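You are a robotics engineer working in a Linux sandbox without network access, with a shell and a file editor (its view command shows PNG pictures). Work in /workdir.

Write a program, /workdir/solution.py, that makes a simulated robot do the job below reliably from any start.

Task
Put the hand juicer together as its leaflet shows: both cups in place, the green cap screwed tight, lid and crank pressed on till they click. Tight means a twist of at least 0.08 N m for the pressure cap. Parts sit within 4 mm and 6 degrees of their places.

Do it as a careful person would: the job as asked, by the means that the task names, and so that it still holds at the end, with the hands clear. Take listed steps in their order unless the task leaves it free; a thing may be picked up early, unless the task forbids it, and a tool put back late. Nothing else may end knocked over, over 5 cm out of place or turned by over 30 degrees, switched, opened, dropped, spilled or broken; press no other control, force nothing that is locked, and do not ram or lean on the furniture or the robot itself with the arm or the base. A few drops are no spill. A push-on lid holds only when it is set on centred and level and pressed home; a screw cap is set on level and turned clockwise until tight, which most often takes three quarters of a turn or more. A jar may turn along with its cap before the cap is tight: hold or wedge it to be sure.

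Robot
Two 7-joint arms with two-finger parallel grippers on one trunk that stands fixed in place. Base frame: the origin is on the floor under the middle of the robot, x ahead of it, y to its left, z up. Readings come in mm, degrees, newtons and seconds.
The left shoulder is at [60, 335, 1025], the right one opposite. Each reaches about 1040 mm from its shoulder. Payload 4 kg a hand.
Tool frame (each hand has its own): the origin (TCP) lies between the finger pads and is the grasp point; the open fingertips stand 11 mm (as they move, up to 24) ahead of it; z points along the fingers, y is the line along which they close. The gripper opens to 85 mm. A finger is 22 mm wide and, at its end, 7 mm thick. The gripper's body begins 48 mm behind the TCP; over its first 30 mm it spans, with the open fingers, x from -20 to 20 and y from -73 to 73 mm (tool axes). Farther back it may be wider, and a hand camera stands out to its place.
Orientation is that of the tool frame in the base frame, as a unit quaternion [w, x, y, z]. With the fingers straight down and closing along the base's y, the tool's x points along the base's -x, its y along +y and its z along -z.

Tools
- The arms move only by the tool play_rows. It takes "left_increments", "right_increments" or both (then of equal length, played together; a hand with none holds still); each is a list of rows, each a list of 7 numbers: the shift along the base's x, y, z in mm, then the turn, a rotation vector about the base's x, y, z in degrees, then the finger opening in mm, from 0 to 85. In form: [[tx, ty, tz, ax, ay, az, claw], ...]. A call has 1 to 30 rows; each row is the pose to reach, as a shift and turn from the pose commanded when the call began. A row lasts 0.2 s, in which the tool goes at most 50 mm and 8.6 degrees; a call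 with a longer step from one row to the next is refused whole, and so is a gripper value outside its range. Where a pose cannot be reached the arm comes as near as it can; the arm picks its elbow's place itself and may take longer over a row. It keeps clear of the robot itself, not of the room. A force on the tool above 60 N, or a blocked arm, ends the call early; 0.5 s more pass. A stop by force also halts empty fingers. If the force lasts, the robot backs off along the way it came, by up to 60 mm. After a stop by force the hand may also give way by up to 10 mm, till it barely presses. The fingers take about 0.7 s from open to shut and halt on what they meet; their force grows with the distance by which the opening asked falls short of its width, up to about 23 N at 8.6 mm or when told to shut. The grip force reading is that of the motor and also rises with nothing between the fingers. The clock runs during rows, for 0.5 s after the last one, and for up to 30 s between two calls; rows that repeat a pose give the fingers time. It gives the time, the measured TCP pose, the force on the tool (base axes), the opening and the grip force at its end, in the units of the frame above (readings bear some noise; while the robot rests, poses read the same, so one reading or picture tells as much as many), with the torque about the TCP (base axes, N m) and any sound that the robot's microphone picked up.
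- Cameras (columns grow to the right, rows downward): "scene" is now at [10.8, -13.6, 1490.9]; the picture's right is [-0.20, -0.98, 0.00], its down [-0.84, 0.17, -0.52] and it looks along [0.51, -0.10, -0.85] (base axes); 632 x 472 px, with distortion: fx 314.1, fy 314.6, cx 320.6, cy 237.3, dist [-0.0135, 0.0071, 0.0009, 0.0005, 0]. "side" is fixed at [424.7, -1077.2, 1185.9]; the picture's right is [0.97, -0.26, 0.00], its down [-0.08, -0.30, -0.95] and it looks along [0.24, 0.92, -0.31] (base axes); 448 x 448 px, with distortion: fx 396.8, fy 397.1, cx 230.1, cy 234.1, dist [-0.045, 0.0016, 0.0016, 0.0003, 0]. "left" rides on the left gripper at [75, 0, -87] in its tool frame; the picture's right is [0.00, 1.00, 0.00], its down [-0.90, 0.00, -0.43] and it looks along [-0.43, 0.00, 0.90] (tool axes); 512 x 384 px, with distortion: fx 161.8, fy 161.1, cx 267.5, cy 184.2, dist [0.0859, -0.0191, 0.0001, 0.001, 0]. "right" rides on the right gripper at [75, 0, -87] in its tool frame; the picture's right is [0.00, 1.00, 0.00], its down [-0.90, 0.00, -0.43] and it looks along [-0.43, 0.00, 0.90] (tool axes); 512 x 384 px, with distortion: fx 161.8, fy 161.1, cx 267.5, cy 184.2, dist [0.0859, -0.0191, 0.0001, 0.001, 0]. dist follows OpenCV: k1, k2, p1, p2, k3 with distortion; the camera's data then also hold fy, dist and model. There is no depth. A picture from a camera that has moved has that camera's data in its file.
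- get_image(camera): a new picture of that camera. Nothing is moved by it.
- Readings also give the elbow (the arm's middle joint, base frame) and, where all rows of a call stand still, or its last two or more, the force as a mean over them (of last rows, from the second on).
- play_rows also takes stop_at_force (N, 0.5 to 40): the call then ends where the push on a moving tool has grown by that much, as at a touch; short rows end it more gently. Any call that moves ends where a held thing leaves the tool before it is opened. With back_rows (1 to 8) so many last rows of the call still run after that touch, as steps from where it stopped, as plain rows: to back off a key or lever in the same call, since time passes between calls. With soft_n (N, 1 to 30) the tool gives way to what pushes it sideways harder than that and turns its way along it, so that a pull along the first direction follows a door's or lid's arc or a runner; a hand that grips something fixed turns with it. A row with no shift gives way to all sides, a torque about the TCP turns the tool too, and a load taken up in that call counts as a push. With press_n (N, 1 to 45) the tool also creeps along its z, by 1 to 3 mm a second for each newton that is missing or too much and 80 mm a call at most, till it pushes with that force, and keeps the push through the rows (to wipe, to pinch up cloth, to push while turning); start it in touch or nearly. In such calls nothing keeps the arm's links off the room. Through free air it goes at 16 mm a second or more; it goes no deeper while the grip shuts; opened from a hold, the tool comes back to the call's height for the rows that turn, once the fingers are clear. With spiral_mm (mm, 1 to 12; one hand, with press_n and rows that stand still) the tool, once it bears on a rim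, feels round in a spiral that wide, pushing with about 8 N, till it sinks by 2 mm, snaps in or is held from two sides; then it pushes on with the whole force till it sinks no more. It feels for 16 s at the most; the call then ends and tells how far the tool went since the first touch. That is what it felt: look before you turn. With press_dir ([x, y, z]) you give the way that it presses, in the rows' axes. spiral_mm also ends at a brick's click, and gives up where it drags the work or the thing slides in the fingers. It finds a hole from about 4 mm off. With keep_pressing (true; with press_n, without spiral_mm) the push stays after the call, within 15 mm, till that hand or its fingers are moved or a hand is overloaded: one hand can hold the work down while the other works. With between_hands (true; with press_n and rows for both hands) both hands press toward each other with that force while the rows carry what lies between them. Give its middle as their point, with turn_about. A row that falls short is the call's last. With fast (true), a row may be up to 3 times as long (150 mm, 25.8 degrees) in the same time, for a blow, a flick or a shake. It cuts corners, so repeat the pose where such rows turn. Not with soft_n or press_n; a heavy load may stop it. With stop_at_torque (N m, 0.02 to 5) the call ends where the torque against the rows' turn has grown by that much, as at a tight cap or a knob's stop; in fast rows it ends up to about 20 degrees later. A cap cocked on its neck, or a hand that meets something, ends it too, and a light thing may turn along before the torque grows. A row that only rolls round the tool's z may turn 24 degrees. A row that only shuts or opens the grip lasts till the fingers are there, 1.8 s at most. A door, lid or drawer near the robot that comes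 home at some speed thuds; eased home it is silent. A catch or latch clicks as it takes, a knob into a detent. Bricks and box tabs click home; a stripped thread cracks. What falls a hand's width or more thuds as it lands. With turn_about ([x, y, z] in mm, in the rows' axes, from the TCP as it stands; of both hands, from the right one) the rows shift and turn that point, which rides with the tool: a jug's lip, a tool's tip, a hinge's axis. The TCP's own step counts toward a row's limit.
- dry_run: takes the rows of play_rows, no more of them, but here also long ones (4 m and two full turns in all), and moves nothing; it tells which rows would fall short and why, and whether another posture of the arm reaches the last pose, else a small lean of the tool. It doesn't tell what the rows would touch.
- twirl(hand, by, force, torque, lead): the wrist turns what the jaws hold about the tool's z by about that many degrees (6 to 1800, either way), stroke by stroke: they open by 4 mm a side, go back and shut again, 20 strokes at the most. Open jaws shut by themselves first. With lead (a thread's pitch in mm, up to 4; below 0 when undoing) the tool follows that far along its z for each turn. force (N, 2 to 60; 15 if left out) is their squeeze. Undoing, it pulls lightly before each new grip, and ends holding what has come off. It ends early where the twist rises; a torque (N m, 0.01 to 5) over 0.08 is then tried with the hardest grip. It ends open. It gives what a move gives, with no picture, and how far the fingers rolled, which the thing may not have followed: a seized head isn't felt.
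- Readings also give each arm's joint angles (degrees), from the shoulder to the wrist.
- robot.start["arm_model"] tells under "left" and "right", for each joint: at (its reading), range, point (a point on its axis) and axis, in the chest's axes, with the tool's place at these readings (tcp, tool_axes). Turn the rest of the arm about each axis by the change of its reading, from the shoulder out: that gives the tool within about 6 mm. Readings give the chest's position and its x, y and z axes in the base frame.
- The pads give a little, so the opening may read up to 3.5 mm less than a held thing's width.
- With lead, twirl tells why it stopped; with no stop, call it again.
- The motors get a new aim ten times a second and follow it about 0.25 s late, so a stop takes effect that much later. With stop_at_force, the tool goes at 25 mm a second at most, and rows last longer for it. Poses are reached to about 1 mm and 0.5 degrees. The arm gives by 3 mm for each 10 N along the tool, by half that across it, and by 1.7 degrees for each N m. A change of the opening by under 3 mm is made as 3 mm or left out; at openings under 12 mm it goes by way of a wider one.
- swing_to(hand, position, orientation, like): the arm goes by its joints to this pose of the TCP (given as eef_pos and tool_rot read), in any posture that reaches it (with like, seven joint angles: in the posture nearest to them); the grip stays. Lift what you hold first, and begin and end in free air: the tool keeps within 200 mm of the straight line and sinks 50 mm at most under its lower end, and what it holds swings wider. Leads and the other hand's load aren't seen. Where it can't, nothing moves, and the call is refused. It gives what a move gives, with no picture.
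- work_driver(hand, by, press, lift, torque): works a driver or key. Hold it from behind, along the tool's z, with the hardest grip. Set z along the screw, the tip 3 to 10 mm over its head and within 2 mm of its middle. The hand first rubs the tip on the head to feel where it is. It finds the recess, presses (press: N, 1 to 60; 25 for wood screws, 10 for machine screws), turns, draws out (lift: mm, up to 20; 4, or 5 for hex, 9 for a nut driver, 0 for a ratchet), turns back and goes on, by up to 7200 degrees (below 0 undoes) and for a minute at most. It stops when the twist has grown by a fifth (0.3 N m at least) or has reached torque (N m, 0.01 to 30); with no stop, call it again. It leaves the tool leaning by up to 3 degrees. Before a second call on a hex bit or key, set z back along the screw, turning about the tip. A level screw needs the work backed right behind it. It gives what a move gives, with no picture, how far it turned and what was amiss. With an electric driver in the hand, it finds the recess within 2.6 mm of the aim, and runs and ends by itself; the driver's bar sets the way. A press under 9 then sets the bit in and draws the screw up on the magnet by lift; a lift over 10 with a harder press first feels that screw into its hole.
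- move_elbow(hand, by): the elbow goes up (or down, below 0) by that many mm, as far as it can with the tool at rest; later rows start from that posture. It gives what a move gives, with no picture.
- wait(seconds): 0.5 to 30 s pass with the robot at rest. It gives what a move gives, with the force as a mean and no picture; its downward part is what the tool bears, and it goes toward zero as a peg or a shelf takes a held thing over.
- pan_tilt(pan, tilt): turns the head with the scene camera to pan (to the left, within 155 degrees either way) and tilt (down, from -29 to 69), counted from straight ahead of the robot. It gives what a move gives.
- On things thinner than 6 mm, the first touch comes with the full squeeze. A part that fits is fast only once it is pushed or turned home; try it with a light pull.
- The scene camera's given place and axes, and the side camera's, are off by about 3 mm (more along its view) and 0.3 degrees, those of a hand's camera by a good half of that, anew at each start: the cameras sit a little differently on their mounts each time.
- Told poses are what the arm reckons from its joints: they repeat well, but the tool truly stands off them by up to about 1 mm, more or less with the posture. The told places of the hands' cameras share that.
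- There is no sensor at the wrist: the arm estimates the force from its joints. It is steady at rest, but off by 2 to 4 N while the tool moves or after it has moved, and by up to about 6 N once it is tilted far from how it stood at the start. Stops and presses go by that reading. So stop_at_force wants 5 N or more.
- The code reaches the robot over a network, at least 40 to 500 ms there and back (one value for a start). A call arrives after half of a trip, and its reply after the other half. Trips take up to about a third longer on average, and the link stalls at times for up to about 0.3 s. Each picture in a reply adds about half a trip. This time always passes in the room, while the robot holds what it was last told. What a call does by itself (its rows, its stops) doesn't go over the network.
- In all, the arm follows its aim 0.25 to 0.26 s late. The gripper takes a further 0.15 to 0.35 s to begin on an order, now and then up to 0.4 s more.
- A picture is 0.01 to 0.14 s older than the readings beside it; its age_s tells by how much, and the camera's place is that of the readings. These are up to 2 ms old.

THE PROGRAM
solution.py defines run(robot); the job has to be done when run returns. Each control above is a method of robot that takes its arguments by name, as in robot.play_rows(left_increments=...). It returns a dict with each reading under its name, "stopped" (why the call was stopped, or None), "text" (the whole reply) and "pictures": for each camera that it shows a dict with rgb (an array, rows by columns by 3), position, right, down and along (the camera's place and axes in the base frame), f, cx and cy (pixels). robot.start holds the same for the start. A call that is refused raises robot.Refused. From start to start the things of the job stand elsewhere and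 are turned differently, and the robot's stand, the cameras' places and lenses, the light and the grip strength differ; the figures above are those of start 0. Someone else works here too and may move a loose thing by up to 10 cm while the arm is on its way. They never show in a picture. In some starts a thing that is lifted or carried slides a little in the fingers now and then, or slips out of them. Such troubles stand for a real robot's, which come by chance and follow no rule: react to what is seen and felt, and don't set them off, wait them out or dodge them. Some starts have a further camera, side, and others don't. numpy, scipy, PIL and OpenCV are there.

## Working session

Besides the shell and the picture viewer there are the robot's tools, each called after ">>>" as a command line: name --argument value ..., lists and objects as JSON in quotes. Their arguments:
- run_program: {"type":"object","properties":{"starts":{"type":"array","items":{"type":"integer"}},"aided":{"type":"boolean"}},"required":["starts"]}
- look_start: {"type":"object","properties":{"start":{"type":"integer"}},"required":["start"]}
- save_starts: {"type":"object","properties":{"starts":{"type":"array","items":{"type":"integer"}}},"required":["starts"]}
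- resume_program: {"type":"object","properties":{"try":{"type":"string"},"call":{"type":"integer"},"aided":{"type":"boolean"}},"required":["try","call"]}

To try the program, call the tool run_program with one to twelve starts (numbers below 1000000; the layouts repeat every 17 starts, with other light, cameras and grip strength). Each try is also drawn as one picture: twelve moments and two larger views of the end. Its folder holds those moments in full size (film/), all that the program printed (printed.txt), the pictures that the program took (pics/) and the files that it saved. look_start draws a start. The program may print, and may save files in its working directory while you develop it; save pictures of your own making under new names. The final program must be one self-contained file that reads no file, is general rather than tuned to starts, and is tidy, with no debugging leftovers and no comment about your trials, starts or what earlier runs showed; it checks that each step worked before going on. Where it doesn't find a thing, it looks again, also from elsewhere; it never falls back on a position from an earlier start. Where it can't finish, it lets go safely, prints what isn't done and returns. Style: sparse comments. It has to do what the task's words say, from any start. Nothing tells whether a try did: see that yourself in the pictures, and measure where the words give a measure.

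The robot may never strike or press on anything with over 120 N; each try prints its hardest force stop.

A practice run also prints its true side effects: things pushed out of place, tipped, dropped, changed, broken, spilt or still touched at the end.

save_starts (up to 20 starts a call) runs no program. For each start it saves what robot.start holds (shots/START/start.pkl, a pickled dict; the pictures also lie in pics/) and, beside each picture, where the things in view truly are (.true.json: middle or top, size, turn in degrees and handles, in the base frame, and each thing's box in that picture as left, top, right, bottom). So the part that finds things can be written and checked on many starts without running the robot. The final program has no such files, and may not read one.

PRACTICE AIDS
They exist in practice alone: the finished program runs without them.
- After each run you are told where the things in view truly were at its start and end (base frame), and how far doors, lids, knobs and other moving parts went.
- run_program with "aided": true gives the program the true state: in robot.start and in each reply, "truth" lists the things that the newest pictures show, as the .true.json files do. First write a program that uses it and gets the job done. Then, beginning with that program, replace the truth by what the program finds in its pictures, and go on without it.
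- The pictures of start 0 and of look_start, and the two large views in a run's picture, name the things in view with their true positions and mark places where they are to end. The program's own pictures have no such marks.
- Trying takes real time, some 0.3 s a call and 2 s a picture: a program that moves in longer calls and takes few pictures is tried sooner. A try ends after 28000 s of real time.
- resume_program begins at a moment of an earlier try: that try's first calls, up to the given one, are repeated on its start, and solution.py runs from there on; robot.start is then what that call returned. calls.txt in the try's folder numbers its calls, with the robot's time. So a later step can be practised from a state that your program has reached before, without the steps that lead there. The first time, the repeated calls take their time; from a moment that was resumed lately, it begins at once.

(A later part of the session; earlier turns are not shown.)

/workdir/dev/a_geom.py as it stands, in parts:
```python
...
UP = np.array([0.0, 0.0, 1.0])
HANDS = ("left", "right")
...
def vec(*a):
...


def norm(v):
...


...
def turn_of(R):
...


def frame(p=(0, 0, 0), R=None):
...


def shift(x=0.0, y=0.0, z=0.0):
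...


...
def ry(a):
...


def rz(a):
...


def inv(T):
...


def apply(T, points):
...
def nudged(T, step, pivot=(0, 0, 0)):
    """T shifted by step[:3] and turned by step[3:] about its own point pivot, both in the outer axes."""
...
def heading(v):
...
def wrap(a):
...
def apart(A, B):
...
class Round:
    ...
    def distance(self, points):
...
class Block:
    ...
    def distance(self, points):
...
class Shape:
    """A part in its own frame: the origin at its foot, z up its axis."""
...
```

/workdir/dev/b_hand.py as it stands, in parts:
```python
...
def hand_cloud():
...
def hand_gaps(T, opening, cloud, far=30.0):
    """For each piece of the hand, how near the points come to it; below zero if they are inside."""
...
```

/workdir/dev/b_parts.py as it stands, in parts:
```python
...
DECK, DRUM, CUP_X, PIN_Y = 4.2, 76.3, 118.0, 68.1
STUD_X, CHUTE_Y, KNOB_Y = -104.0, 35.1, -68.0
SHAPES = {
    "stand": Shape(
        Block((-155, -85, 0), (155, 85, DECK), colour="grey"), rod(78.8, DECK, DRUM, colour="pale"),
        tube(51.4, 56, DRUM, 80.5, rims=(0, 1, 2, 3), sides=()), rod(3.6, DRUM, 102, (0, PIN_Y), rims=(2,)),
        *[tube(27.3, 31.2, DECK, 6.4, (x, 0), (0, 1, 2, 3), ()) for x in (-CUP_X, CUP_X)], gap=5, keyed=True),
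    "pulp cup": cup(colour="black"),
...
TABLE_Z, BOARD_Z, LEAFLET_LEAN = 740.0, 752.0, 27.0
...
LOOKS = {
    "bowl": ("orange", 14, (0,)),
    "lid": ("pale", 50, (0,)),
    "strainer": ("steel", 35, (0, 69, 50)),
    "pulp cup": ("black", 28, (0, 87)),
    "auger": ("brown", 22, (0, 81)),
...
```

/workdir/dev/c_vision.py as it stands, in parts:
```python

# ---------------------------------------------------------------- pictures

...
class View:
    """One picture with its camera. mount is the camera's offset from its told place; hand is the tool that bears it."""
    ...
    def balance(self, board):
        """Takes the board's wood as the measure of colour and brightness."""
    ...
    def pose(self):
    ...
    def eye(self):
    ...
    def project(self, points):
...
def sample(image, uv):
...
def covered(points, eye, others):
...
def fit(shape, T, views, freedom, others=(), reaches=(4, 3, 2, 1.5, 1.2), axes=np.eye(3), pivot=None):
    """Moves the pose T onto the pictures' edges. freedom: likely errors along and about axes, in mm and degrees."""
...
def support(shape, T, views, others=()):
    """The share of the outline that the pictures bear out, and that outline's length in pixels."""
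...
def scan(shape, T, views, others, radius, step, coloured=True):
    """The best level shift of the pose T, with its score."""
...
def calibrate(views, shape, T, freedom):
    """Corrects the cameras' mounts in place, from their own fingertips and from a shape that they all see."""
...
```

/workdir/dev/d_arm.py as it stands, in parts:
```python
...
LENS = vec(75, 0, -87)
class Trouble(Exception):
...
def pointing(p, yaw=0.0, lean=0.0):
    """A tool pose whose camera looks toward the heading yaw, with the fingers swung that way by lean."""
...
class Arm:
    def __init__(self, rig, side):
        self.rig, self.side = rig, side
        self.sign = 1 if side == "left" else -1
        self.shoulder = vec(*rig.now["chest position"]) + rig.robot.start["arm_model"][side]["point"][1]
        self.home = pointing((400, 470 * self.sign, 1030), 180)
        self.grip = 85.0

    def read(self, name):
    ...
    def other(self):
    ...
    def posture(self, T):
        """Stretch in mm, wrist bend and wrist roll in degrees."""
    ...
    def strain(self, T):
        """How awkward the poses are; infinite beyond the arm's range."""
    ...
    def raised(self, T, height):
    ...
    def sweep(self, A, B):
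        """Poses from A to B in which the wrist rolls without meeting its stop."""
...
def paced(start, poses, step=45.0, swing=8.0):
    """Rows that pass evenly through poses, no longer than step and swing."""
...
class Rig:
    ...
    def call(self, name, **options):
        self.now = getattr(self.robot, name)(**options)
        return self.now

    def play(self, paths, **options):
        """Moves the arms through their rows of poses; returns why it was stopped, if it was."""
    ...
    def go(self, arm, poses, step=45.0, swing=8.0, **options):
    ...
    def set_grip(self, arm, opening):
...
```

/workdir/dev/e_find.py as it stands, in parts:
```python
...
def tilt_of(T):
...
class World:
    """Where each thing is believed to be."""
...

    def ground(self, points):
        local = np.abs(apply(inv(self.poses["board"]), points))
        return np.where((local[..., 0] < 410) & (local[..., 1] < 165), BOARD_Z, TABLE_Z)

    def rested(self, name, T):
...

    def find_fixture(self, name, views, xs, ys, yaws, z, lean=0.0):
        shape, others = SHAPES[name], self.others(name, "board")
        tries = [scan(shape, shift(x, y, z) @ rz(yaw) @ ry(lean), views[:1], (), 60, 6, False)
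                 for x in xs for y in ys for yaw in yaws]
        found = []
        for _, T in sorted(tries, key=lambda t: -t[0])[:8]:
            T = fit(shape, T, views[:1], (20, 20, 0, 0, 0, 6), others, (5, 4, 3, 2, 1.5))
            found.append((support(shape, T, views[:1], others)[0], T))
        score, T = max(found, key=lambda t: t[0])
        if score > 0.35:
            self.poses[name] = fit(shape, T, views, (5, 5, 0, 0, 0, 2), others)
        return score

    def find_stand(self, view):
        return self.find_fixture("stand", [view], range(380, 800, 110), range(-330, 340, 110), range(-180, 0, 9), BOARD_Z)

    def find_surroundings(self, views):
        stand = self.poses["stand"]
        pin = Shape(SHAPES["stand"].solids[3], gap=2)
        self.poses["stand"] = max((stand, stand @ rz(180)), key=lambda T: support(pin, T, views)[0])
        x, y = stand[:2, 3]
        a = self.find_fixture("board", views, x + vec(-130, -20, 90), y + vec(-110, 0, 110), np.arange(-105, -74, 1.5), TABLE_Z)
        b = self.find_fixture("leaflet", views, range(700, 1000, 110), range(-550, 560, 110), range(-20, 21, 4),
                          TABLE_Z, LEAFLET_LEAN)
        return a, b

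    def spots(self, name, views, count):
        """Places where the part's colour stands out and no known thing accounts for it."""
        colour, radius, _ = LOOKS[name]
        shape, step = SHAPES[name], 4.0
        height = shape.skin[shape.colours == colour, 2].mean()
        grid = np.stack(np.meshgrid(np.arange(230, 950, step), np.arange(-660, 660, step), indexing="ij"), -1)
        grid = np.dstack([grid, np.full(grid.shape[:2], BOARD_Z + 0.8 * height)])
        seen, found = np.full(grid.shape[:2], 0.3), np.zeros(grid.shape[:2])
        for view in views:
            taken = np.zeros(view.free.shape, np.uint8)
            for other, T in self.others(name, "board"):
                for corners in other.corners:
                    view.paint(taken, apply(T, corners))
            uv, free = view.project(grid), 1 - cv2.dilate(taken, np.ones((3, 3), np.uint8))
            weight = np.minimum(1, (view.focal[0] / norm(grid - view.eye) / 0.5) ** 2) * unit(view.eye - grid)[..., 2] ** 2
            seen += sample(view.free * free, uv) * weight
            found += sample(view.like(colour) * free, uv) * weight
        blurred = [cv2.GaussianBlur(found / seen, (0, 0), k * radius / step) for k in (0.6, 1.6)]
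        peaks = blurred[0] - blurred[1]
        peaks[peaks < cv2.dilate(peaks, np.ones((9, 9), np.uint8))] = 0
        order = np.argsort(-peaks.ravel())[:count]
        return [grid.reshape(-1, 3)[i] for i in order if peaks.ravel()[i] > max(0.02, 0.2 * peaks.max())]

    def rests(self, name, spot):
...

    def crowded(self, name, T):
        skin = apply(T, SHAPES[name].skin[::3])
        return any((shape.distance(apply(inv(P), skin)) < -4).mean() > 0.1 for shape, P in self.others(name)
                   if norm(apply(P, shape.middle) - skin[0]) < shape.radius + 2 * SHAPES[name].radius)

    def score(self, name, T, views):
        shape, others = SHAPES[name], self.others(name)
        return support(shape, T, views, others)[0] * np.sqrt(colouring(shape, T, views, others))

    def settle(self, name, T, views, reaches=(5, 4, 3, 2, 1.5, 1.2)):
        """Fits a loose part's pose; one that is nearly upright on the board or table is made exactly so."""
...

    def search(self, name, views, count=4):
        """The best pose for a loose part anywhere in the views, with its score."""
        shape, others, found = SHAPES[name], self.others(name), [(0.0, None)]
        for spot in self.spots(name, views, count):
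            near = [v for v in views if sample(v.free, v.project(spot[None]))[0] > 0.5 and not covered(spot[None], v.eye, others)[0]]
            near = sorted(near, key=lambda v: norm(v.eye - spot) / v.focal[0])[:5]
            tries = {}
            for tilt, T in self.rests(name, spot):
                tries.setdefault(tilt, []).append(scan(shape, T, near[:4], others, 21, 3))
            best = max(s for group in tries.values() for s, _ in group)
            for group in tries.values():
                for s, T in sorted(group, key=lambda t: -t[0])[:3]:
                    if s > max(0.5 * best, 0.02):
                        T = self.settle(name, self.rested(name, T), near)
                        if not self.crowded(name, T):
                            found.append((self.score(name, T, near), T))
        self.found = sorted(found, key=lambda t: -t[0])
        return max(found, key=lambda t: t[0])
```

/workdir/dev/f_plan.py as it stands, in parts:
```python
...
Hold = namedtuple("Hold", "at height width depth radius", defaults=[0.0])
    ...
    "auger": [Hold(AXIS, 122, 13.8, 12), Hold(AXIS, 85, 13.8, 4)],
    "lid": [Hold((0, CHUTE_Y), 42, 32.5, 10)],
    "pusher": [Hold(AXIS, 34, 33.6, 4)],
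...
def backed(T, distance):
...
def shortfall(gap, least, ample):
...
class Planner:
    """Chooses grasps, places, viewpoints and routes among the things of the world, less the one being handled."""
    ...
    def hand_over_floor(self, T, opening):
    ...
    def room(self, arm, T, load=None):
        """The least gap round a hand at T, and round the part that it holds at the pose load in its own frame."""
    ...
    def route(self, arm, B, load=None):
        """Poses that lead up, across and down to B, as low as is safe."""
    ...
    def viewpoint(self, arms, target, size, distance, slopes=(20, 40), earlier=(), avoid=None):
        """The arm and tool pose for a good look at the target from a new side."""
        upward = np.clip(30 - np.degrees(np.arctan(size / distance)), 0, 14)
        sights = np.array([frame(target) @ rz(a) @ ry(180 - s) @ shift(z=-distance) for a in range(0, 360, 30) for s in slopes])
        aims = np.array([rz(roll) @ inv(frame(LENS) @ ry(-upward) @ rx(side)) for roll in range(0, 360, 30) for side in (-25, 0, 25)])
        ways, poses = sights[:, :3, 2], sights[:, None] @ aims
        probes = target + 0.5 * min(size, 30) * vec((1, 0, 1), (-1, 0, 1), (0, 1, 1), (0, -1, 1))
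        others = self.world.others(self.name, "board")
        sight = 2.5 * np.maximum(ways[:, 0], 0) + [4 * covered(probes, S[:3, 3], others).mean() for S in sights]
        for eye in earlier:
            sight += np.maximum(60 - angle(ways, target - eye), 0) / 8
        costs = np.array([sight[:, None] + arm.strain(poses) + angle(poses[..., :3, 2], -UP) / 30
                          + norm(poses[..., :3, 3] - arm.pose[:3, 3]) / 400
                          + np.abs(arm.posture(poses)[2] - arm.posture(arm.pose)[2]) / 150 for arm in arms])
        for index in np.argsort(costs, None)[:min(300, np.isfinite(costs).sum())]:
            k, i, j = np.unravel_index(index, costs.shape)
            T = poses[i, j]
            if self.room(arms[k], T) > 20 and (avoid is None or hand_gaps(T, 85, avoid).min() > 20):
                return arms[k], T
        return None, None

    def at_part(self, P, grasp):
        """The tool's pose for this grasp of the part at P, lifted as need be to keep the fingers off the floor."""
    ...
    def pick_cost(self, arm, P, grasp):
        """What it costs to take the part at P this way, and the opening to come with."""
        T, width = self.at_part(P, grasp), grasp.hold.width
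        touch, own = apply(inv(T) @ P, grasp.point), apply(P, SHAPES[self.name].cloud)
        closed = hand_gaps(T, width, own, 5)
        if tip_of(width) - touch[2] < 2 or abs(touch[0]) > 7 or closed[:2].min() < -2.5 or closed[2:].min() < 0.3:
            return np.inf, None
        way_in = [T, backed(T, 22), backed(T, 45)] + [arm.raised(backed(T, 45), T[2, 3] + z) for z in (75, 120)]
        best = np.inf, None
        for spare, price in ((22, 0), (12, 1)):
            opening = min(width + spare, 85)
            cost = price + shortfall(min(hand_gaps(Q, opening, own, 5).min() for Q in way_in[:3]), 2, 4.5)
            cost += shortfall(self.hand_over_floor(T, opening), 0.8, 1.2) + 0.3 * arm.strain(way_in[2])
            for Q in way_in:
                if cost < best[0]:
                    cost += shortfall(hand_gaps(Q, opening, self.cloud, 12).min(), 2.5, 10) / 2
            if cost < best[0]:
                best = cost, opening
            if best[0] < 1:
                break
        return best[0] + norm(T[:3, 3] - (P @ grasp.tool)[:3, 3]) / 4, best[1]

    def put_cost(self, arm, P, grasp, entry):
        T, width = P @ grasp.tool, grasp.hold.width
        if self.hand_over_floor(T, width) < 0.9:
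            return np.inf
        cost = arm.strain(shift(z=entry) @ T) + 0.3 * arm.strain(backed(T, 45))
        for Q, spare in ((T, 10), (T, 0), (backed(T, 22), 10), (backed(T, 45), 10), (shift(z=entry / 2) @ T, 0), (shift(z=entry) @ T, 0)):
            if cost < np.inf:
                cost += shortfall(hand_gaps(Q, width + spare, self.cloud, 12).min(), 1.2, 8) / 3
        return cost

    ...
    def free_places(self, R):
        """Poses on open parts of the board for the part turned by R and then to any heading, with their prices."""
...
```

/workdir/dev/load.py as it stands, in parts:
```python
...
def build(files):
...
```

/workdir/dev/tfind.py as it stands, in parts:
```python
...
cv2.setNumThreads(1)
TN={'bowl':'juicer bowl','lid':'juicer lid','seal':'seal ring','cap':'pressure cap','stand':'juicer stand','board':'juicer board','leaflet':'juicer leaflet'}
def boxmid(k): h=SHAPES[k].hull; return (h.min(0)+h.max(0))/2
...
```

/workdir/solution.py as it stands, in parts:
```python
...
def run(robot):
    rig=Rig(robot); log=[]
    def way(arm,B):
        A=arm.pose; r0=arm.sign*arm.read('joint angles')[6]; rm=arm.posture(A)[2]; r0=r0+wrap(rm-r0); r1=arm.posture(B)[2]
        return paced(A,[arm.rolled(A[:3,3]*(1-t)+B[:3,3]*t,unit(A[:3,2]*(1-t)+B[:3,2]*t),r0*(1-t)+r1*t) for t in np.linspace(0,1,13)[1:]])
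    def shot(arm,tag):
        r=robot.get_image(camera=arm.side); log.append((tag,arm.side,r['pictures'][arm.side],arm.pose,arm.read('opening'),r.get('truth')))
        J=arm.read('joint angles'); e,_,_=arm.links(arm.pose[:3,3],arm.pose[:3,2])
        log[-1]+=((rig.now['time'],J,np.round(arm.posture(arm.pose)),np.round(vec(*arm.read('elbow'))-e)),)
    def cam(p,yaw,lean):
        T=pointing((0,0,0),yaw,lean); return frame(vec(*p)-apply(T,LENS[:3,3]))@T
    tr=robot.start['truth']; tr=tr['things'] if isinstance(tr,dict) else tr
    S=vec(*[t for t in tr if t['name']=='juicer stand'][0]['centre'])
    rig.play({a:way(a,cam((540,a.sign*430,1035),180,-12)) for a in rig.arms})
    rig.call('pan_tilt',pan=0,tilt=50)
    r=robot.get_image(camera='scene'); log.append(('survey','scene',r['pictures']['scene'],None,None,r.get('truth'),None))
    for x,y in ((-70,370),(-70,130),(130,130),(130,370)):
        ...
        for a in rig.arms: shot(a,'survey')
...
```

```bash
cd /workdir/dev; python3 - <<'E'
s=open('f_plan.py').read()
s=s.replace('''        T, width = P @ grasp.tool, grasp.hold.width
        if self.hand_over_floor(T, width) < 0.9:
            return np.inf
        cost = arm.strain(shift(z=entry) @ T) + 0.3 * arm.strain(backed(T, 45))
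''','''        T, width = self.at_part(P, grasp), grasp.hold.width
        cost = shortfall(-norm(T[:3, 3] - (P @ grasp.tool)[:3, 3]), -2.5, 0)
        cost += arm.strain(shift(z=entry) @ T) + 0.3 * arm.strain(backed(T, 45))
''')
s=s.replace('''        for eye in earlier:
''','''        for eye in earlier:
''')
s=s.replace('''            T = poses[i, j]
            if self.room(arms[k], T) > 20 and (avoid is None or hand_gaps(T, 85, avoid).min() > 20):
                return arms[k], T
''','''            arm, T = arms[k], poses[i, j]
            line = target - ways[i] * np.arange(25, distance, 8)[:, None]
            if (hand_gaps(arm.other.pose, arm.other.read("opening"), line).min() > 8 and self.room(arm, T) > 20
                    and (avoid is None or hand_gaps(T, 85, avoid).min() > 20)):
                return arm, T
''')
open('f_plan.py','w').write(s)

s=open('e_find.py').read()
s=s.replace('''    def ground(self, points):
        local = np.abs(apply(inv(self.poses["board"]), points))
        return np.where((local[..., 0] < 410) & (local[..., 1] < 165), BOARD_Z, TABLE_Z)
''','''    def ground(self, points, margin=0.0):
        def over(name):
            local = np.abs(apply(inv(self.poses[name]), points)[..., :2])
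            return (local < SHAPES[name].solids[0].half[:2] + margin).all(-1)

        return np.where(over("stand"), BOARD_Z + DECK, np.where(over("board"), BOARD_Z, TABLE_Z))
''')
old=s[s.index("    def find_fixture"):s.index("    def spots")]
new='''    def find_fixture(self, name, views, xs, ys, yaws, z, lean=0.0):
        shape, others = SHAPES[name], self.others(name, "board")
        tries = [scan(shape, shift(x, y, z) @ rz(yaw) @ ry(lean), views[:1], (), 60, 6, False)
                 for x in xs for y in ys for yaw in yaws]
        found = []
        for _, T in sorted(tries, key=lambda t: -t[0])[:8]:
            T = fit(shape, T, views[:1], (20, 20, 0, 0, 0, 6), others, (5, 4, 3, 2, 1.5))
            found.append((support(shape, T, views, others)[0], T))
        score, T = max(found, key=lambda t: t[0])
        if score > 0.3:
            self.poses[name] = fit(shape, T, views, (5, 5, 0, 0, 0, 2), others)
        return score > 0.3

    def find_stand(self, view):
        return self.find_fixture("stand", [view], range(380, 800, 110), range(-330, 340, 110), range(-180, 0, 9), BOARD_Z)

    def find_surroundings(self, views):
        stand, board = self.poses["stand"], SHAPES["board"]
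        pin = Shape(SHAPES["stand"].solids[3], gap=2)
        self.poses["stand"] = max((stand, stand @ rz(180)), key=lambda T: support(pin, T, views)[0])
        x, y = stand[:2, 3]
        self.find_fixture("leaflet", views, range(700, 1000, 110), range(-550, 560, 110), range(-20, 21, 4), TABLE_Z, LEAFLET_LEAN)
        if not self.find_fixture("board", views, x + vec(-130, -20, 90), y + vec(-110, 0, 110), np.arange(-105, -74, 1.5), TABLE_Z):
            raise Trouble("the board is not to be seen")
        ends = Shape(*board.solids, gap=12, shown=lambda p: np.abs(p[:, 0]) > 409)
        slid = [self.poses["board"] @ shift(d) for d in range(-240, 241, 3)]
        T = max(slid, key=lambda T: np.prod(support(ends, T, views)))
        self.poses["board"] = fit(board, T, views, (5, 5, 0, 0, 0, 2), self.others("board"))

'''
s=s.replace(old,new)
old=s[s.index("    def crowded"):s.index("    def score")]
new='''    def tipped(self, name, T):
        """The pose T tipped over the board's edge, if it is near one."""
        shape, board = SHAPES[name], self.poses["board"]
        middle = apply(inv(board) @ T, shape.middle)
        for k, half in enumerate((410, 165)):
            if abs(abs(middle[k]) - half) < 0.8 * shape.radius:
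                outward = board[:3, k] * np.sign(middle[k])
                for tilt in (12, 25):
                    P = nudged(T, np.r_[0, 0, 0, np.cross(UP, outward) * tilt], shape.middle)
                    yield shift(z=TABLE_Z + 2 - apply(P, shape.hull)[:, 2].min()) @ P

    def crowded(self, name, T):
        """Whether the pose T reaches into another thing, or into or behind the leaflet."""
        skin = apply(T, SHAPES[name].skin[::3])
        if "leaflet" in self.poses:
            p = apply(inv(self.poses["leaflet"]), skin)
            if ((p[:, 0] > 4) & (np.abs(p[:, 1]) < 210)).mean() > 0.05:
                return True
        return any((shape.distance(apply(inv(P), skin)) < -4).mean() > 0.1 for shape, P in self.others(name)
                   if norm(apply(P, shape.middle) - skin[0]) < shape.radius + 2 * SHAPES[name].radius)

'''
s=s.replace(old,new)
old=s[s.index("    def search"):]
new='''    def search_at(self, name, spot, views):
        """Poses for a loose part near the spot, each with its score."""
        shape, others = SHAPES[name], self.others(name)
        near = [v for v in views if sample(v.free, v.project(spot[None]))[0] > 0.5 and not covered(spot[None], v.eye, others)[0]]
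        near = sorted(near, key=lambda v: norm(v.eye - spot) / v.focal[0])[:5]
        tries = {}
        for tilt, T in self.rests(name, spot) if near else ():
            tries.setdefault(tilt, []).append(scan(shape, T, near[:4], others, 21, 3))
        best, found = max([s for group in tries.values() for s, _ in group], default=0), []
        for group in tries.values():
            for s, T in sorted(group, key=lambda t: -t[0])[:3]:
                if s > max(0.5 * best, 0.02):
                    starts = [self.rested(name, T)] + [scan(shape, P, near[:4], others, 12, 3)[1] for P in self.tipped(name, T)]
                    found += [self.settle(name, P, near) for P in starts]
        return [(self.score(name, T, near), T) for T in found if not self.crowded(name, T)]

    def search(self, name, views, count=4):
        """The best pose for a loose part anywhere in the views, with its score."""
        found = [f for spot in self.spots(name, views, count) for f in self.search_at(name, spot, views)]
        return max(found, key=lambda t: t[0], default=(0.0, None))
'''
s=s.replace(old,new)
open('e_find.py','w').write(s)
E
cat > g_job.py <<'E'


# ---------------------------------------------------------------- the job

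# For each part, in the leaflet's order: what guides it, its pose on that, and from how high it is led in.
Seat = namedtuple("Seat", "base pose entry")
SEATS = {
    "pulp cup": Seat("stand", shift(-CUP_X, 0, DECK), 6),
    "juice cup": Seat("stand", shift(CUP_X, 0, DECK), 6),
    "bowl": Seat("stand", shift(z=DRUM), 22),
    "cap": Seat("bowl", shift(STUD_X, 0, 22), 14),
    "seal": Seat("bowl", shift(z=3), 77),
    "strainer": Seat("bowl", shift(z=12), 68),
    "auger": Seat("bowl", shift(z=16), 68),
    "lid": Seat("auger", shift(z=50), 92),
    "pusher": Seat("lid", shift(0, CHUTE_Y, 26.3), 28),
    "crank": Seat("auger", shift(z=126), 16),
}
SEAL_LET_GO = 32.0


class Job:
    def __init__(self, robot):
        self.rig, self.world = Rig(robot), World()
        self.mounts = {camera: np.eye(4) for camera in HANDS + ("scene",)}
        self.done = []

    # Looking

    def picture(self, arm=None):
        camera = arm.side if arm else "scene"
        picture = self.rig.call("get_image", camera=camera)["pictures"][camera]
        strangers = [(a.pose, a.read("opening")) for a in self.rig.arms if a is not arm]
        view = View(picture, self.mounts[camera], arm and arm.pose, arm and arm.read("opening"), strangers)
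        return view.balance(self.world.poses["board"]) if "board" in self.world.poses else view

    def glide(self, poses):
        """Moves both hands at once, high above everything."""
        if self.rig.play({arm: paced(arm.pose, arm.sweep(arm.pose, T)) + [T] for arm, T in poses.items()}):
            raise Trouble("the arms were stopped: " + self.rig.now["stopped"])

    def overview(self):
        """Pictures of the whole board from the head and from both hands."""
        def eyes_at(x, y, side):
            T = pointing((0, 0, 0), 180, -12)
            return {arm: frame(vec(x, y + arm.sign * side, 1035) - apply(T, LENS)) @ T for arm in self.rig.arms}

        self.glide(eyes_at(480, 0, 470))
        self.rig.call("pan_tilt", pan=0, tilt=50)
        views = [self.picture()]
        if "stand" not in self.world.poses and not self.world.find_stand(views[0]):
            raise Trouble("the stand is not to be seen")
        x, y = self.world.poses["stand"][:2, 3]
        for dx, side in ((-170, 370), (-170, 130), (-20, 130), (-20, 370), (130, 370), (130, 130)):
            self.glide(eyes_at(x + dx, y, side))
            views += [self.picture(arm) for arm in self.rig.arms]
        self.glide({arm: arm.home for arm in self.rig.arms})
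        return views

    def survey(self):
        world, views = self.world, self.overview()
        world.poses["stand"] = calibrate(views, SHAPES["stand"], world.poses["stand"], (8, 8, 0.5, 0, 0, 2))
        world.find_surroundings(views)
        for view in views:
            view.balance(world.poses["board"])
        for name in LOOKS:
            score, T = world.search(name, views)
            if T is not None:
                world.poses[name] = T

    def close_views(self, name, count=2):
        """Pictures of a part from close by and from different sides."""
        size, target, views, arms = SHAPES[name].radius, self.world.middle(name), [], self.rig.arms
        self.park(min(arms, key=lambda arm: arm.sign * target[1]))
        for _ in range(count):
            planner = Planner(self.rig, self.world)
            planner.name = name
            arm, T = planner.viewpoint(arms, target, size, 150 + size, earlier=[v.eye for v in views])
            if arm:
                self.park(arm.other)
                self.travel(arm, T)
                views.append(self.picture(arm))
                arms = [arm]
        return views

    def locate(self, name):
        world = self.world
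        views = self.close_views(name)
        colour = SHAPES[name].colours == LOOKS[name][0]
        found = world.search_at(name, apply(world.poses[name], SHAPES[name].skin[colour].mean(0)), views)
        T = world.settle(name, world.poses[name], views)
        score, world.poses[name] = max(found + [(world.score(name, T, views), T)], key=lambda t: t[0])
        note("located", name, score=score)
        return views

    # Moving

    def travel(self, arm, T, name=None, load=None):
        if self.rig.go(arm, Planner(self.rig, self.world, name).route(arm, T, load)):
            raise Trouble("the %s arm was stopped: %s" % (arm.side, self.rig.now["stopped"]))

    def park(self, arm):
        if apart(arm.pose, arm.home)[0] > 20:
            self.travel(arm, arm.home)

    def ease(self, arm, T, step=5.0, force=7):
        """Moves straight to T till it touches something; returns the way left."""
        self.rig.go(arm, [T], step, 2.0, stop_at_force=force)
        return apart(arm.pose, T)[0]

    # Handling

    def seat_of(self, name):
        return self.world.poses[SEATS[name].base] @ SEATS[name].pose

    def choose(self, name):
        """A plan that takes the part to its seat, or else one step nearer to a pose from which that can be done."""
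        planner, P = Planner(self.rig, self.world, name), self.world.poses[name]
        seat = self.seat_of(name) @ shift(z=SEAL_LET_GO * (name == "seal"))
        goals = [seat] if SHAPES[name].keyed else [seat @ rz(a) for a in range(0, 360, 15)]
        steepest = 0 if name == "cap" else 24
        plan = planner.plan(goals, 0, SEATS[name].entry + 8, lambda g: abs(g.lean) / 10 if g.kind[0] == 0 and abs(g.lean) <= steepest else np.inf)
        if plan:
            return plan, True
        plan = planner.plan(*planner.free_places(np.eye(4)), 30, lambda g: 0.5 * g.kind[0] + abs(g.lean) / 50)
        if plan:
            return plan, False
        raise Trouble("there is no way to take the " + name)

    def pick(self, name, plan, views):
        arm, grasp, world, shape = plan.arm, plan.grasp, self.world, SHAPES[name]
        planner = Planner(self.rig, world, name)
        self.park(arm.other)
        self.rig.set_grip(arm, plan.opening)
        self.travel(arm, backed(planner.at_part(world.poses[name], grasp), 45))
        view = self.picture(arm)
        world.poses[name] = fit(shape, world.poses[name], views + [view], (1.5, 1.5, 0.3, 0.3, 0.3, 1.5 * shape.keyed), world.others(name), (2, 1.5, 1.2))
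        note("pregrasp", name, score=world.score(name, world.poses[name], [view]))
        T = planner.at_part(world.poses[name], grasp)
        self.rig.go(arm, [backed(T, 40)])
        if self.ease(arm, T) > 2:
            raise Trouble("the hand met something on its way to the " + name)
        width = self.rig.set_grip(arm, 0)
        note("gripped", name, width=width, expected=grasp.hold.width)
        if not -5 < width - grasp.hold.width < 6 or width < 2:
            raise Trouble("the %s is not in the fingers" % name)
        load = inv(T) @ world.poses[name]
        self.rig.go(arm, [arm.raised(T, T[2, 3] + 25)], 8)
        return load

    def in_hand(self, name, arm, grasp, load, views):
        """The held part's pose in the tool frame, from these pictures."""
        shape, T = SHAPES[name], arm.pose
        P = fit(shape, T @ load, views, (2, 1, 2, 1, 3, 1), self.world.others(name), (4, 3, 2, 1.5, 1.2), T[:3, :3], grasp.point)
        self.world.poses[name] = P
        note("in hand", name, support=support(shape, P, views, self.world.others(name)), moved=np.r_[apply(inv(T) @ P, grasp.point) - apply(load, grasp.point), turn_of((inv(T) @ P @ inv(load))[:3, :3])])
        return inv(T) @ P

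    def let_go(self, name, arm, load):
        self.world.poses[name] = arm.pose @ load
        self.rig.set_grip(arm, arm.read("opening") + 11)
        self.rig.go(arm, [backed(arm.pose, 45)], 12)
        arm.grip = 85.0

    def set_down(self, name, plan, load):
        arm = plan.arm
        T = plan.goal @ inv(load)
        self.travel(arm, shift(z=25) @ T, name, load)
        load = self.in_hand(name, arm, plan.grasp, load, [self.picture(arm)])
        T = plan.goal @ inv(load)
        T = shift(z=max(-0.5, 1 - Planner(self.rig, self.world, name).hand_over_floor(T, arm.read("opening")))) @ T
        self.rig.go(arm, [shift(z=10) @ T], 10)
        self.ease(arm, T, 1.5)
        self.let_go(name, arm, load)

    def aim(self, name, load, plan):
        """The tool's pose that puts the held part on its seat."""
        seat = self.seat_of(name)
        if not SHAPES[name].keyed:
            seat = seat @ rz(heading((inv(seat) @ plan.goal)[:3, 0]))
        return seat @ inv(load)

    def insert(self, name, plan, load):
        arm, world, (base, _, entry) = plan.arm, self.world, SEATS[name]
        self.travel(arm, shift(z=entry + 8) @ self.aim(name, load, plan), name, load)
        world.poses[name] = arm.pose @ load
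        views = [self.picture(arm)]
        below = np.vstack([apply(shift(z=-d) @ arm.pose, hand_cloud()) for d in (entry / 2, entry + 8)])
        watcher, T = Planner(self.rig, world).viewpoint([arm.other], world.poses[name][:3, 3], 45, 230, (55, 70), [views[0].eye], below)
        if watcher:
            self.travel(watcher, T)
            views.append(self.picture(watcher))
        load = self.in_hand(name, arm, plan.grasp, load, views)
        world.poses[base] = fit(SHAPES[base], world.poses[base], views, (1, 1, 0.3, 0, 0, 0.7 * SHAPES[base].keyed), world.others(base), (3, 2, 1.5, 1.2))
        note("base", base)
        T = self.aim(name, load, plan)
        self.rig.go(arm, [shift(z=entry + 4) @ T], 5)
        peek(self, watcher)
        end = shift(z=SEAL_LET_GO if name == "seal" else -1.0) @ T
        left = self.ease(arm, shift(z=max(entry - 12, -1)) @ T, 1.2)
        if not self.rig.now["stopped"] and entry > 12:
            left = self.ease(arm, end, 3)
        note("lowered", name, left=left, height=arm.pose[2, 3] - T[2, 3], stopped=self.rig.now["stopped"], force=arm.read("ft_force"), text=self.rig.now["text"][-200:])
        peek(self, watcher)
        checkpoint(self, name + "_in", load=load, side=arm.side)
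        self.let_go(name, arm, load)
        peek(self, watcher)
        world.poses[name] = self.seat_of(name)
        note("seated", name)

    def install(self, name):
        for _ in range(4):
            views = self.locate(name)
            plan, final = self.choose(name)
            note("plan", name, arm=plan.arm.side, kind=plan.grasp.kind, cost=plan.cost, final=final, opening=plan.opening, goal=plan.goal[:3, 3])
            load = self.pick(name, plan, views)
            load = self.in_hand(name, plan.arm, plan.grasp, load, [self.picture(plan.arm)])
            if final:
                return self.insert(name, plan, load)
            self.set_down(name, plan, load)


def run(robot):
    job = Job(robot)
    job.survey()
    for name in SEATS:
        checkpoint(job, name)
        job.install(name)
E
cat > z_dev.py <<'E'


# ---------------------------------------------------------------- DEV ONLY
import pickle, time as _time
TN={'bowl':'juicer bowl','lid':'juicer lid','seal':'seal ring','cap':'pressure cap','stand':'juicer stand','board':'juicer board','leaflet':'juicer leaflet'}
DEV=dict(calls=0,truth={},job=None,log=[])
_call=Rig.call
def _dev_call(self,name,**o):
    r=_call(self,name,**o); DEV['calls']+=1
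    tr=r.get('truth'); tr=tr['things'] if isinstance(tr,dict) else tr
    for t in tr or (): DEV['truth'][t['name']]=dict(t,call=DEV['calls'])
    if name=='get_image':
        c=o['camera']; j=DEV['job']
        DEV['log'].append(dict(call=DEV['calls'],camera=c,pic=r['pictures'][c],hands={a.side:(a.pose,a.read('opening')) for a in self.arms},truth=dict(DEV['truth']),poses=dict(j.world.poses),mounts=copy.deepcopy(j.mounts)))
    if r['stopped']: print('   [%d] stopped: %s'%(DEV['calls'],str(r['stopped'])[:140]))
    for line in r['text'].split('\n'):
        if any(w in line.lower() for w in ('sound','heard','short','click')): print('   [%d] %s'%(DEV['calls'],line[:200]))
    return r
Rig.call=_dev_call
_init=Job.__init__
def _dev_init(self,robot): _init(self,robot); DEV['job']=self
Job.__init__=_dev_init
def _fmt(v):
    if isinstance(v,(float,np.floating)): return '%.2f'%v
    if isinstance(v,(np.ndarray,list,tuple)): return '['+' '.join('%.1f'%x if isinstance(x,(float,np.floating)) and abs(x)>=1 else _fmt(x) for x in v)+']'
    return str(v)
def _err(name):
    t=DEV['truth'].get(TN.get(name,name)); P=DEV['job'].world.poses.get(name)
    if t is None or P is None: return ''
    h=SHAPES[name].hull; e=apply(P,(h.min(0)+h.max(0))/2)-t['centre']
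    return 'err[%.1f %.1f %.1f] tilt %.0f:%s'%(*e,tilt_of(P),t.get('tilt'))+(' yaw %.1f'%wrap(heading(P[:3,0])-t['yaw']) if SHAPES[name].keyed and tilt_of(P)<20 else '')+(' (old)' if t['call']<DEV['calls']-1 else '')
def note(what,name,**k):
    print('%d %.0fs %s %s: %s %s'%(DEV['calls'],DEV['job'].rig.now['time'],what,name,' '.join('%s=%s'%(a,_fmt(b)) for a,b in k.items()),_err(name)),flush=True)
def peek(job,arm):
    if arm: job.picture(arm)
def checkpoint(job,tag,**k):
    pickle.dump(dict(calls=DEV['calls'],poses=job.world.poses,mounts=job.mounts,done=job.done,grips=[a.grip for a in job.rig.arms],shoulders=[a.shoulder for a in job.rig.arms],**k),open('ck_%s.pkl'%tag.replace(' ','_'),'wb'))
def restore(robot,path):
    c=pickle.load(open(path,'rb'))
    if 'arm_model' not in robot.start: robot.start['arm_model']=pickle.load(open('/workdir/shots/0/start.pkl','rb'))['arm_model']
    job=Job(robot); job.world.poses=c['poses']; job.mounts=c['mounts']; job.done=c['done']; DEV['calls']=c['calls']
    for a,g,s in zip(job.rig.arms,c['grips'],c['shoulders']): a.grip,a.shoulder=g,s
    return job,c
_run=run
def run(robot):
    try: (globals().get('experiment') or _run)(robot)
    except Exception:
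        import traceback; print(traceback.format_exc()[-900:])
    finally:
        for l in DEV['log']: l['pic']=dict(l['pic'],rgb=cv2.imencode('.png',l['pic']['rgb'])[1])
        pickle.dump(DEV['log'],open('log.pkl','wb'))
E
cat > mk.sh <<'E'
#!/bin/bash
# mk.sh [experiment file]: dev build of solution.py
cd /workdir/dev; cat a_geom.py b_hand.py b_parts.py c_vision.py d_arm.py e_find.py f_plan.py g_job.py z_dev.py $1 > ../solution.py; python3 -c "import ast;ast.parse(open('/workdir/solution.py').read())"
E
chmod +x mk.sh
cat > tplan.py <<'E'
import os; os.environ['OMP_NUM_THREADS']=os.environ['OPENBLAS_NUM_THREADS']='1'
from load import *
G=build(['a_geom','b_hand','b_parts','c_vision','d_arm','e_find','f_plan','g_job']); globals().update(G)
TN={'bowl':'juicer bowl','lid':'juicer lid','seal':'seal ring','cap':'pressure cap','stand':'juicer stand','board':'juicer board','leaflet':'juicer leaflet'}
class R: start=pickle.load(open('/workdir/shots/0/start.pkl','rb'))
def setpose(job,arm,T):
    q=Rotation.from_matrix(T[:3,:3]).as_quat(); n=job.rig.now=dict(job.rig.now)
    n[arm.side+'_eef_pos']=T[:3,3]; n[arm.side+'_tool_rot']=[q[3],*q[:3]]; J=list(n[arm.side+'_joint angles']); J[6]=arm.sign*arm.posture(T)[2]; n[arm.side+'_joint angles']=J
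def mkjob(poses):
    job=Job(R); job.world.poses=dict(poses)
    for a in job.rig.arms: setpose(job,a,a.home)
    return job
if __name__=='__main__':
  for i in map(int,sys.argv[1:]):
    job=mkjob(pickle.load(open(f'world{i}.pkl','rb'))[0]); W=job.world
    for name in SEATS:
        for k in range(4):
            t=time.time()
            try: plan,final=job.choose(name)
            except Trouble as e: print(i,name,e,'%.1fs'%(time.time()-t)); final=True; break
            T=W.poses[name]@plan.grasp.tool; Q=plan.goal@plan.grasp.tool
            print(i,name,plan.arm.side,plan.grasp.kind,'cost %.1f'%plan.cost,final,plan.opening,np.round(plan.arm.posture(T)),np.round(plan.arm.posture(Q)),np.round(plan.goal[:3,3]),'%.1fs'%(time.time()-t))
            W.poses[name]=plan.goal
            if final: break
        W.poses[name]=job.seat_of(name)
E
python3 tplan.py 6 14 12
```

```text
6 pulp cup left (0, 0, 0) cost 0.0 True 78.5 [596.  59. 104.] [476.  46.  63.] [510. 213. 756.] 0.0s
6 juice cup right (0, 0, 0) cost 0.0 True 78.5 [478.  45.  97.] [566.  56. -26.] [519. -22. 756.] 0.1s
6 bowl left (0, 0, 0) cost 0.0 True 32 [437.  44.  -4.] [547.  63. 103.] [514.  95. 828.] 0.1s
6 cap left (0, 0, 0) cost 0.0 True 51 [479.  43.  43.] [499.  56.  81.] [510. 199. 850.] 0.2s
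6 seal right (0, 0, 0) cost 1.8 True 61 [544.  58. 110.] [651.  75. -38.] [514.  95. 863.] 0.2s
6 strainer right (0, 0, 180) cost 2.2 False 26.5 [659.  72.  32.] [604.  63.  35.] [ 611. -171.  752.] 2.0s
6 strainer right (0, 0, 180) cost 2.1 False 26.5 [604.  63.  35.] [604.  63.  35.] [ 611. -171.  752.] 2.3s
6 strainer right (0, 0, 180) cost 2.1 False 26.5 [604.  63.  35.] [604.  63.  35.] [ 611. -171.  752.] 2.4s
6 strainer right (0, 0, 180) cost 2.1 False 26.5 [604.  63.  35.] [604.  63.  35.] [ 611. -171.  752.] 2.3s
6 auger left (0, 0, 0) cost 0.1 True 35.8 [490.  56. 108.] [578.  74.   0.] [514.  95. 844.] 0.2s
6 lid right (0, 8, 0) cost 2.0 True 54.5 [430.  33.  29.] [662.  77.  53.] [514.  95. 894.] 0.3s
6 pusher left (0, 0, 0) cost 2.0 True 55.6 [689.  75.  94.] [603.  76. -72.] [549.  97. 921.] 0.7s
6 crank left (0, -16, 0) cost 7.8 True 47 [425.  86. 141.] [653. 100.  15.] [514.  95. 970.] 0.2s
14 pulp cup there is no way to take the pulp cup 0.0s
14 juice cup right (0, 0, 0) cost 0.0 True 78.5 [475.  45. 105.] [624.  64. 107.] [626. -99. 756.] 0.0s
14 bowl left (0, 0, 0) cost 0.0 True 32 [478.  48. 107.] [669.  79.  18.] [619.  19. 828.] 0.0s
14 cap there is no way to take the cap 1.0s
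14 seal right (0, 0, 0) cost 0.8 True 61 [545.  50. -54.] [686.  82. -53.] [619.  19. 863.] 0.3s
14 strainer right (0, 0, 180) cost 3.0 False 26.5 [669.  74. -24.] [642.  69. -54.] [ 720. -246.  752.] 0.9s
14 strainer right (0, 0, 180) cost 3.0 False 26.5 [666.  73.  -9.] [648.  70. -39.] [ 720. -246.  752.] 1.0s
14 strainer right (0, 0, 180) cost 3.0 False 26.5 [648.  70. -39.] [648.  70. -39.] [ 720. -246.  752.] 1.0s
14 strainer right (0, 0, 180) cost 3.0 False 26.5 [648.  70. -39.] [648.  70. -39.] [ 720. -246.  752.] 1.0s
14 auger right (0, 8, 0) cost 1.2 True 35.8 [435.  51.  96.] [672.  78.   8.] [619.  19. 844.] 0.2s
14 lid right (0, -16, 0) cost 3.5 True 54.5 [639.  81.  -0.] [ 656.   68. -135.] [619.  19. 894.] 0.2s
14 pusher left (0, 8, 0) cost 1.8 True 55.6 [504.  48.  97.] [678.  80. -27.] [654.  21. 921.] 0.6s
14 crank right (1, 55, 0) cost 5.8 False 44.5 [599.  81.  -2.] [ 590.   75. -135.] [ 599. -238.  752.] 0.5s
14 crank right (0, 8, 0) cost 1.2 True 47 [527.  41. -37.] [680.  82.   7.] [619.  19. 970.] 0.1s
12 pulp cup left (0, 0, 0) cost 0.0 True 78.5 [509.  49.  96.] [673.  72.  47.] [687. 110. 756.] 0.1s
12 juice cup right (0, 0, 0) cost 0.0 True 78.5 [493.  47. 101.] [668.  71. 104.] [ 684. -126.  756.] 0.0s
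12 bowl left (0, 8, 0) cost 1.2 True 32 [589.  53.  -0.] [694.  76.  -5.] [686.  -8. 828.] 0.1s
12 cap there is no way to take the cap 1.0s
12 seal there is no way to take the seal 0.4s
12 strainer right (0, 0, 180) cost 3.2 False 26.5 [631.  67.  11.] [579.  60.  14.] [ 618. -249.  752.] 1.3s
12 strainer right (0, 0, 180) cost 3.2 False 26.5 [590.  62.  28.] [590.  62.  28.] [ 618. -249.  752.] 1.5s
12 strainer right (0, 0, 180) cost 3.2 False 26.5 [590.  62.  28.] [590.  62.  28.] [ 618. -249.  752.] 1.5s
12 strainer right (0, 0, 180) cost 3.2 False 26.5 [590.  62.  28.] [590.  62.  28.] [ 618. -249.  752.] 1.5s
12 auger right (0, 16, 0) cost 1.8 True 35.8 [464.  58. 110.] [669.  69.   8.] [686.  -8. 844.] 0.3s
12 lid right (0, 0, 0) cost 2.3 False 54.5 [665.  70. 109.] [543.  53.  86.] [ 588. -309.  752.] 0.2s
12 lid right (0, 0, 0) cost 2.1 False 54.5 [543.  53. 101.] [543.  53. 101.] [ 588. -309.  752.] 0.2s
12 lid right (0, 0, 0) cost 2.1 False 54.5 [543.  53. 101.] [543.  53. 101.] [ 588. -309.  752.] 0.2s
12 lid right (0, 0, 0) cost 2.1 False 54.5 [543.  53. 101.] [543.  53. 101.] [ 588. -309.  752.] 0.2s
12 pusher left (0, 16, 0) cost 3.6 True 55.6 [631.  62.  81.] [701.  76. -21.] [721.  -8. 921.] 0.4s
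12 crank left (1, -55, 0) cost 5.7 False 44.5 [ 501.   58. -127.] [569.  64. -48.] [525. 261. 752.] 0.3s
12 crank left (0, -24, 0) cost 2.9 True 47 [595.  75. -29.] [674.  75. 116.] [686.  -8. 970.] 0.1s
```

```bash
cd /workdir/dev; python3 - <<'E'
s=open('g_job.py').read()
s=s.replace('Seat = namedtuple("Seat", "base pose entry")','Seat = namedtuple("Seat", "base pose entry short", defaults=[0.0])')
s=s.replace('shift(z=3), 77)','shift(z=3), 77, 32)').replace('shift(z=12), 68)','shift(z=12), 68, 3)')
s=s.replace('SEAL_LET_GO = 32.0\n','')
s=s.replace('shift(z=SEAL_LET_GO * (name == "seal"))','shift(z=SEATS[name].short)')
s=s.replace('SEATS[name].entry + 8, lambda','SEATS[name].entry - SEATS[name].short + 8, lambda')
s=s.replace('(base, _, entry)','(base, _, entry, short)').replace('SEAL_LET_GO if name == "seal" else -1.0','short or -1.0')
s=s.replace("checkpoint(job, name)\n        job.install(name)","checkpoint(job, name)\n        job.install(name)")
open('g_job.py','w').write(s)
s=open('f_plan.py').read()
s=s.replace('"lid": [Hold((0, CHUTE_Y), 42, 32.5, 10)]','"lid": [Hold((0, CHUTE_Y), 45, 32.5, 9)]')
open('f_plan.py','w').write(s)
E
cat > x1.py <<'E'
def experiment(robot):
    job=Job(robot); job.survey()
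    for n in job.world.poses: note('survey',n) if n in('stand','board') else print(n,_err(n))
    r=robot.dry_run(left_increments=[[0,0,50,0,0,0,85],[600,0,0,0,0,0,85]]); DEV['calls']+=1; print(list(r.keys())[:6],r['text'][:600])
    for name in ('pulp cup','juice cup','bowl','cap'):
        checkpoint(job,name); job.install(name)
    checkpoint(job,'end')
E
./mk.sh x1.py; python3 tplan.py 12 | cut -c1-120
```

```text
12 pulp cup left (0, 0, 0) cost 0.0 True 78.5 [509.  49.  96.] [673.  72.  47.] [687. 110. 756.] 0.1s
12 juice cup right (0, 0, 0) cost 0.0 True 78.5 [493.  47. 101.] [668.  71. 104.] [ 684. -126.  756.] 0.1s
12 bowl left (0, 8, 0) cost 1.2 True 32 [589.  53.  -0.] [694.  76.  -5.] [686.  -8. 828.] 0.1s
12 cap there is no way to take the cap 1.2s
12 seal there is no way to take the seal 0.4s
12 strainer right (0, 8, 0) cost 2.5 True 26.5 [588.  63. 108.] [680.  79.  53.] [686.  -8. 843.] 1.3s
12 auger right (0, 16, 0) cost 1.8 True 35.8 [464.  58. 110.] [669.  69.   8.] [686.  -8. 844.] 0.3s
12 lid right (0, 24, 0) cost 3.4 True 54.5 [588.  41. -62.] [660.  63.  48.] [686.  -8. 894.] 0.1s
12 pusher left (0, 16, 0) cost 3.6 True 55.6 [631.  62.  81.] [701.  76. -21.] [721.  -8. 921.] 0.5s
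12 crank left (1, -55, 0) cost 5.7 False 44.5 [ 501.   58. -127.] [569.  64. -48.] [525. 261. 752.] 0.4s
12 crank left (0, -24, 0) cost 2.9 True 47 [595.  75. -29.] [674.  75. 116.] [686.  -8. 970.] 0.1s
```

>>> run_program --starts '[26]' --aided true

```text
start 26: the program ran to its end; ended at 8 s after 3 calls; force stops 0; side effects: none; picture: runs/008_start26/film.png
truly, at the start (base frame, mm): juicer stand middle [588.0, -52.0, 804.0], turned -90.0 degrees; juice cup middle [485.0, -260.0, 784.0], turned 165.0 degrees; juicer bowl middle [590.0, 324.0, 792.0], turned -89.0 degrees; seal ring middle [447.0, 94.0, 756.0], turned -26.0 degrees; auger middle [504.0, -386.0, 823.0], turned 139.0 degrees; strainer middle [664.0, -272.0, 788.0], turned -90.0 degrees; pulp cup middle [428.0, 230.0, 784.0], turned 58.0 degrees; pusher middle [747.0, -182.0, 761.0], turned 111.0 degrees; juicer lid middle [662.0, -416.0, 779.0], turned 143.0 degrees; crank middle [448.0, -46.0, 773.0], turned 0.0 degrees; pressure cap middle [479.0, 315.0, 761.0], turned 62.0 degrees; juicer board middle [568.0, -52.0, 748.0], turned -90.0 degrees
truly, at the end (base frame, mm): juicer stand middle [588.0, -52.0, 804.0], turned -90.0 degrees; juice cup middle [485.0, -260.0, 784.0], turned 165.0 degrees; juicer bowl middle [590.0, 324.0, 792.0], turned -89.0 degrees; seal ring middle [447.0, 94.0, 756.0], turned -26.0 degrees; auger middle [504.0, -386.0, 823.0], turned 139.0 degrees; strainer middle [664.0, -272.0, 788.0], turned -90.0 degrees; pulp cup middle [428.0, 230.0, 784.0], turned 58.0 degrees; pusher middle [747.0, -182.0, 761.0], turned 111.0 degrees; juicer lid middle [662.0, -416.0, 779.0], turned 143.0 degrees; crank middle [448.0, -46.0,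 773.0], turned 0.0 degrees; pressure cap middle [479.0, 315.0, 761.0], turned 62.0 degrees; kitchen cloth middle [637.0, -761.0, 763.0], its own corners [[606.0, -857.0, 746.0], [679.0, -829.0, 741.0], [649.0, -681.0, 741.0], [530.0, -732.0, 741.0]], 24% lying open
 line 1149, in overview
    views = [self.picture()]
             ~~~~~~~~~~~~^^
  File "solution.py", line 1131, in picture
    picture = self.rig.call("get_image", camera=camera)["pictures"][camera]
              ~~~~~~~~~~~~~^^^^^^^^^^^^^^^^^^^^^^^^^^^^
  File "solution.py", line 1341, in _dev_call
    DEV['log'].append(dict(call=DEV['calls'],camera=c,pic=r['pictures'][c],hands={a.side:(a.pose,a.read('opening')) for a in self.arms},truth=dict(DEV['truth']),poses=dict(j.world.poses),mounts=copy.deepcopy(j.mounts)))
                                                                                          ^^^^^^
  File "solution.py", line 667, in pose
    w, x, y, z = self.read("tool_rot")
                 ~~~~~~~~~^^^^^^^^^^^^
  File "solution.py", line 659, in read
    return self.rig.now[self.side + "_" + name]
           ~~~~~~~~~~~~^^^^^^^^^^^^^^^^^^^^^^^^
KeyError: 'left_tool_rot'
```

```bash
cd /workdir/dev; python3 - <<'E'
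s=open('d_arm.py').read()
s=s.replace("self.now = getattr(self.robot, name)(**options)","self.now = {**self.now, **getattr(self.robot, name)(**options)}")
open('d_arm.py','w').write(s)
s=open('z_dev.py').read()
s=s.replace("tr=r.get('truth');","tr=r.pop('truth',None);")
open('z_dev.py','w').write(s)
E
./mk.sh x1.py
```

```text
(no output)
```

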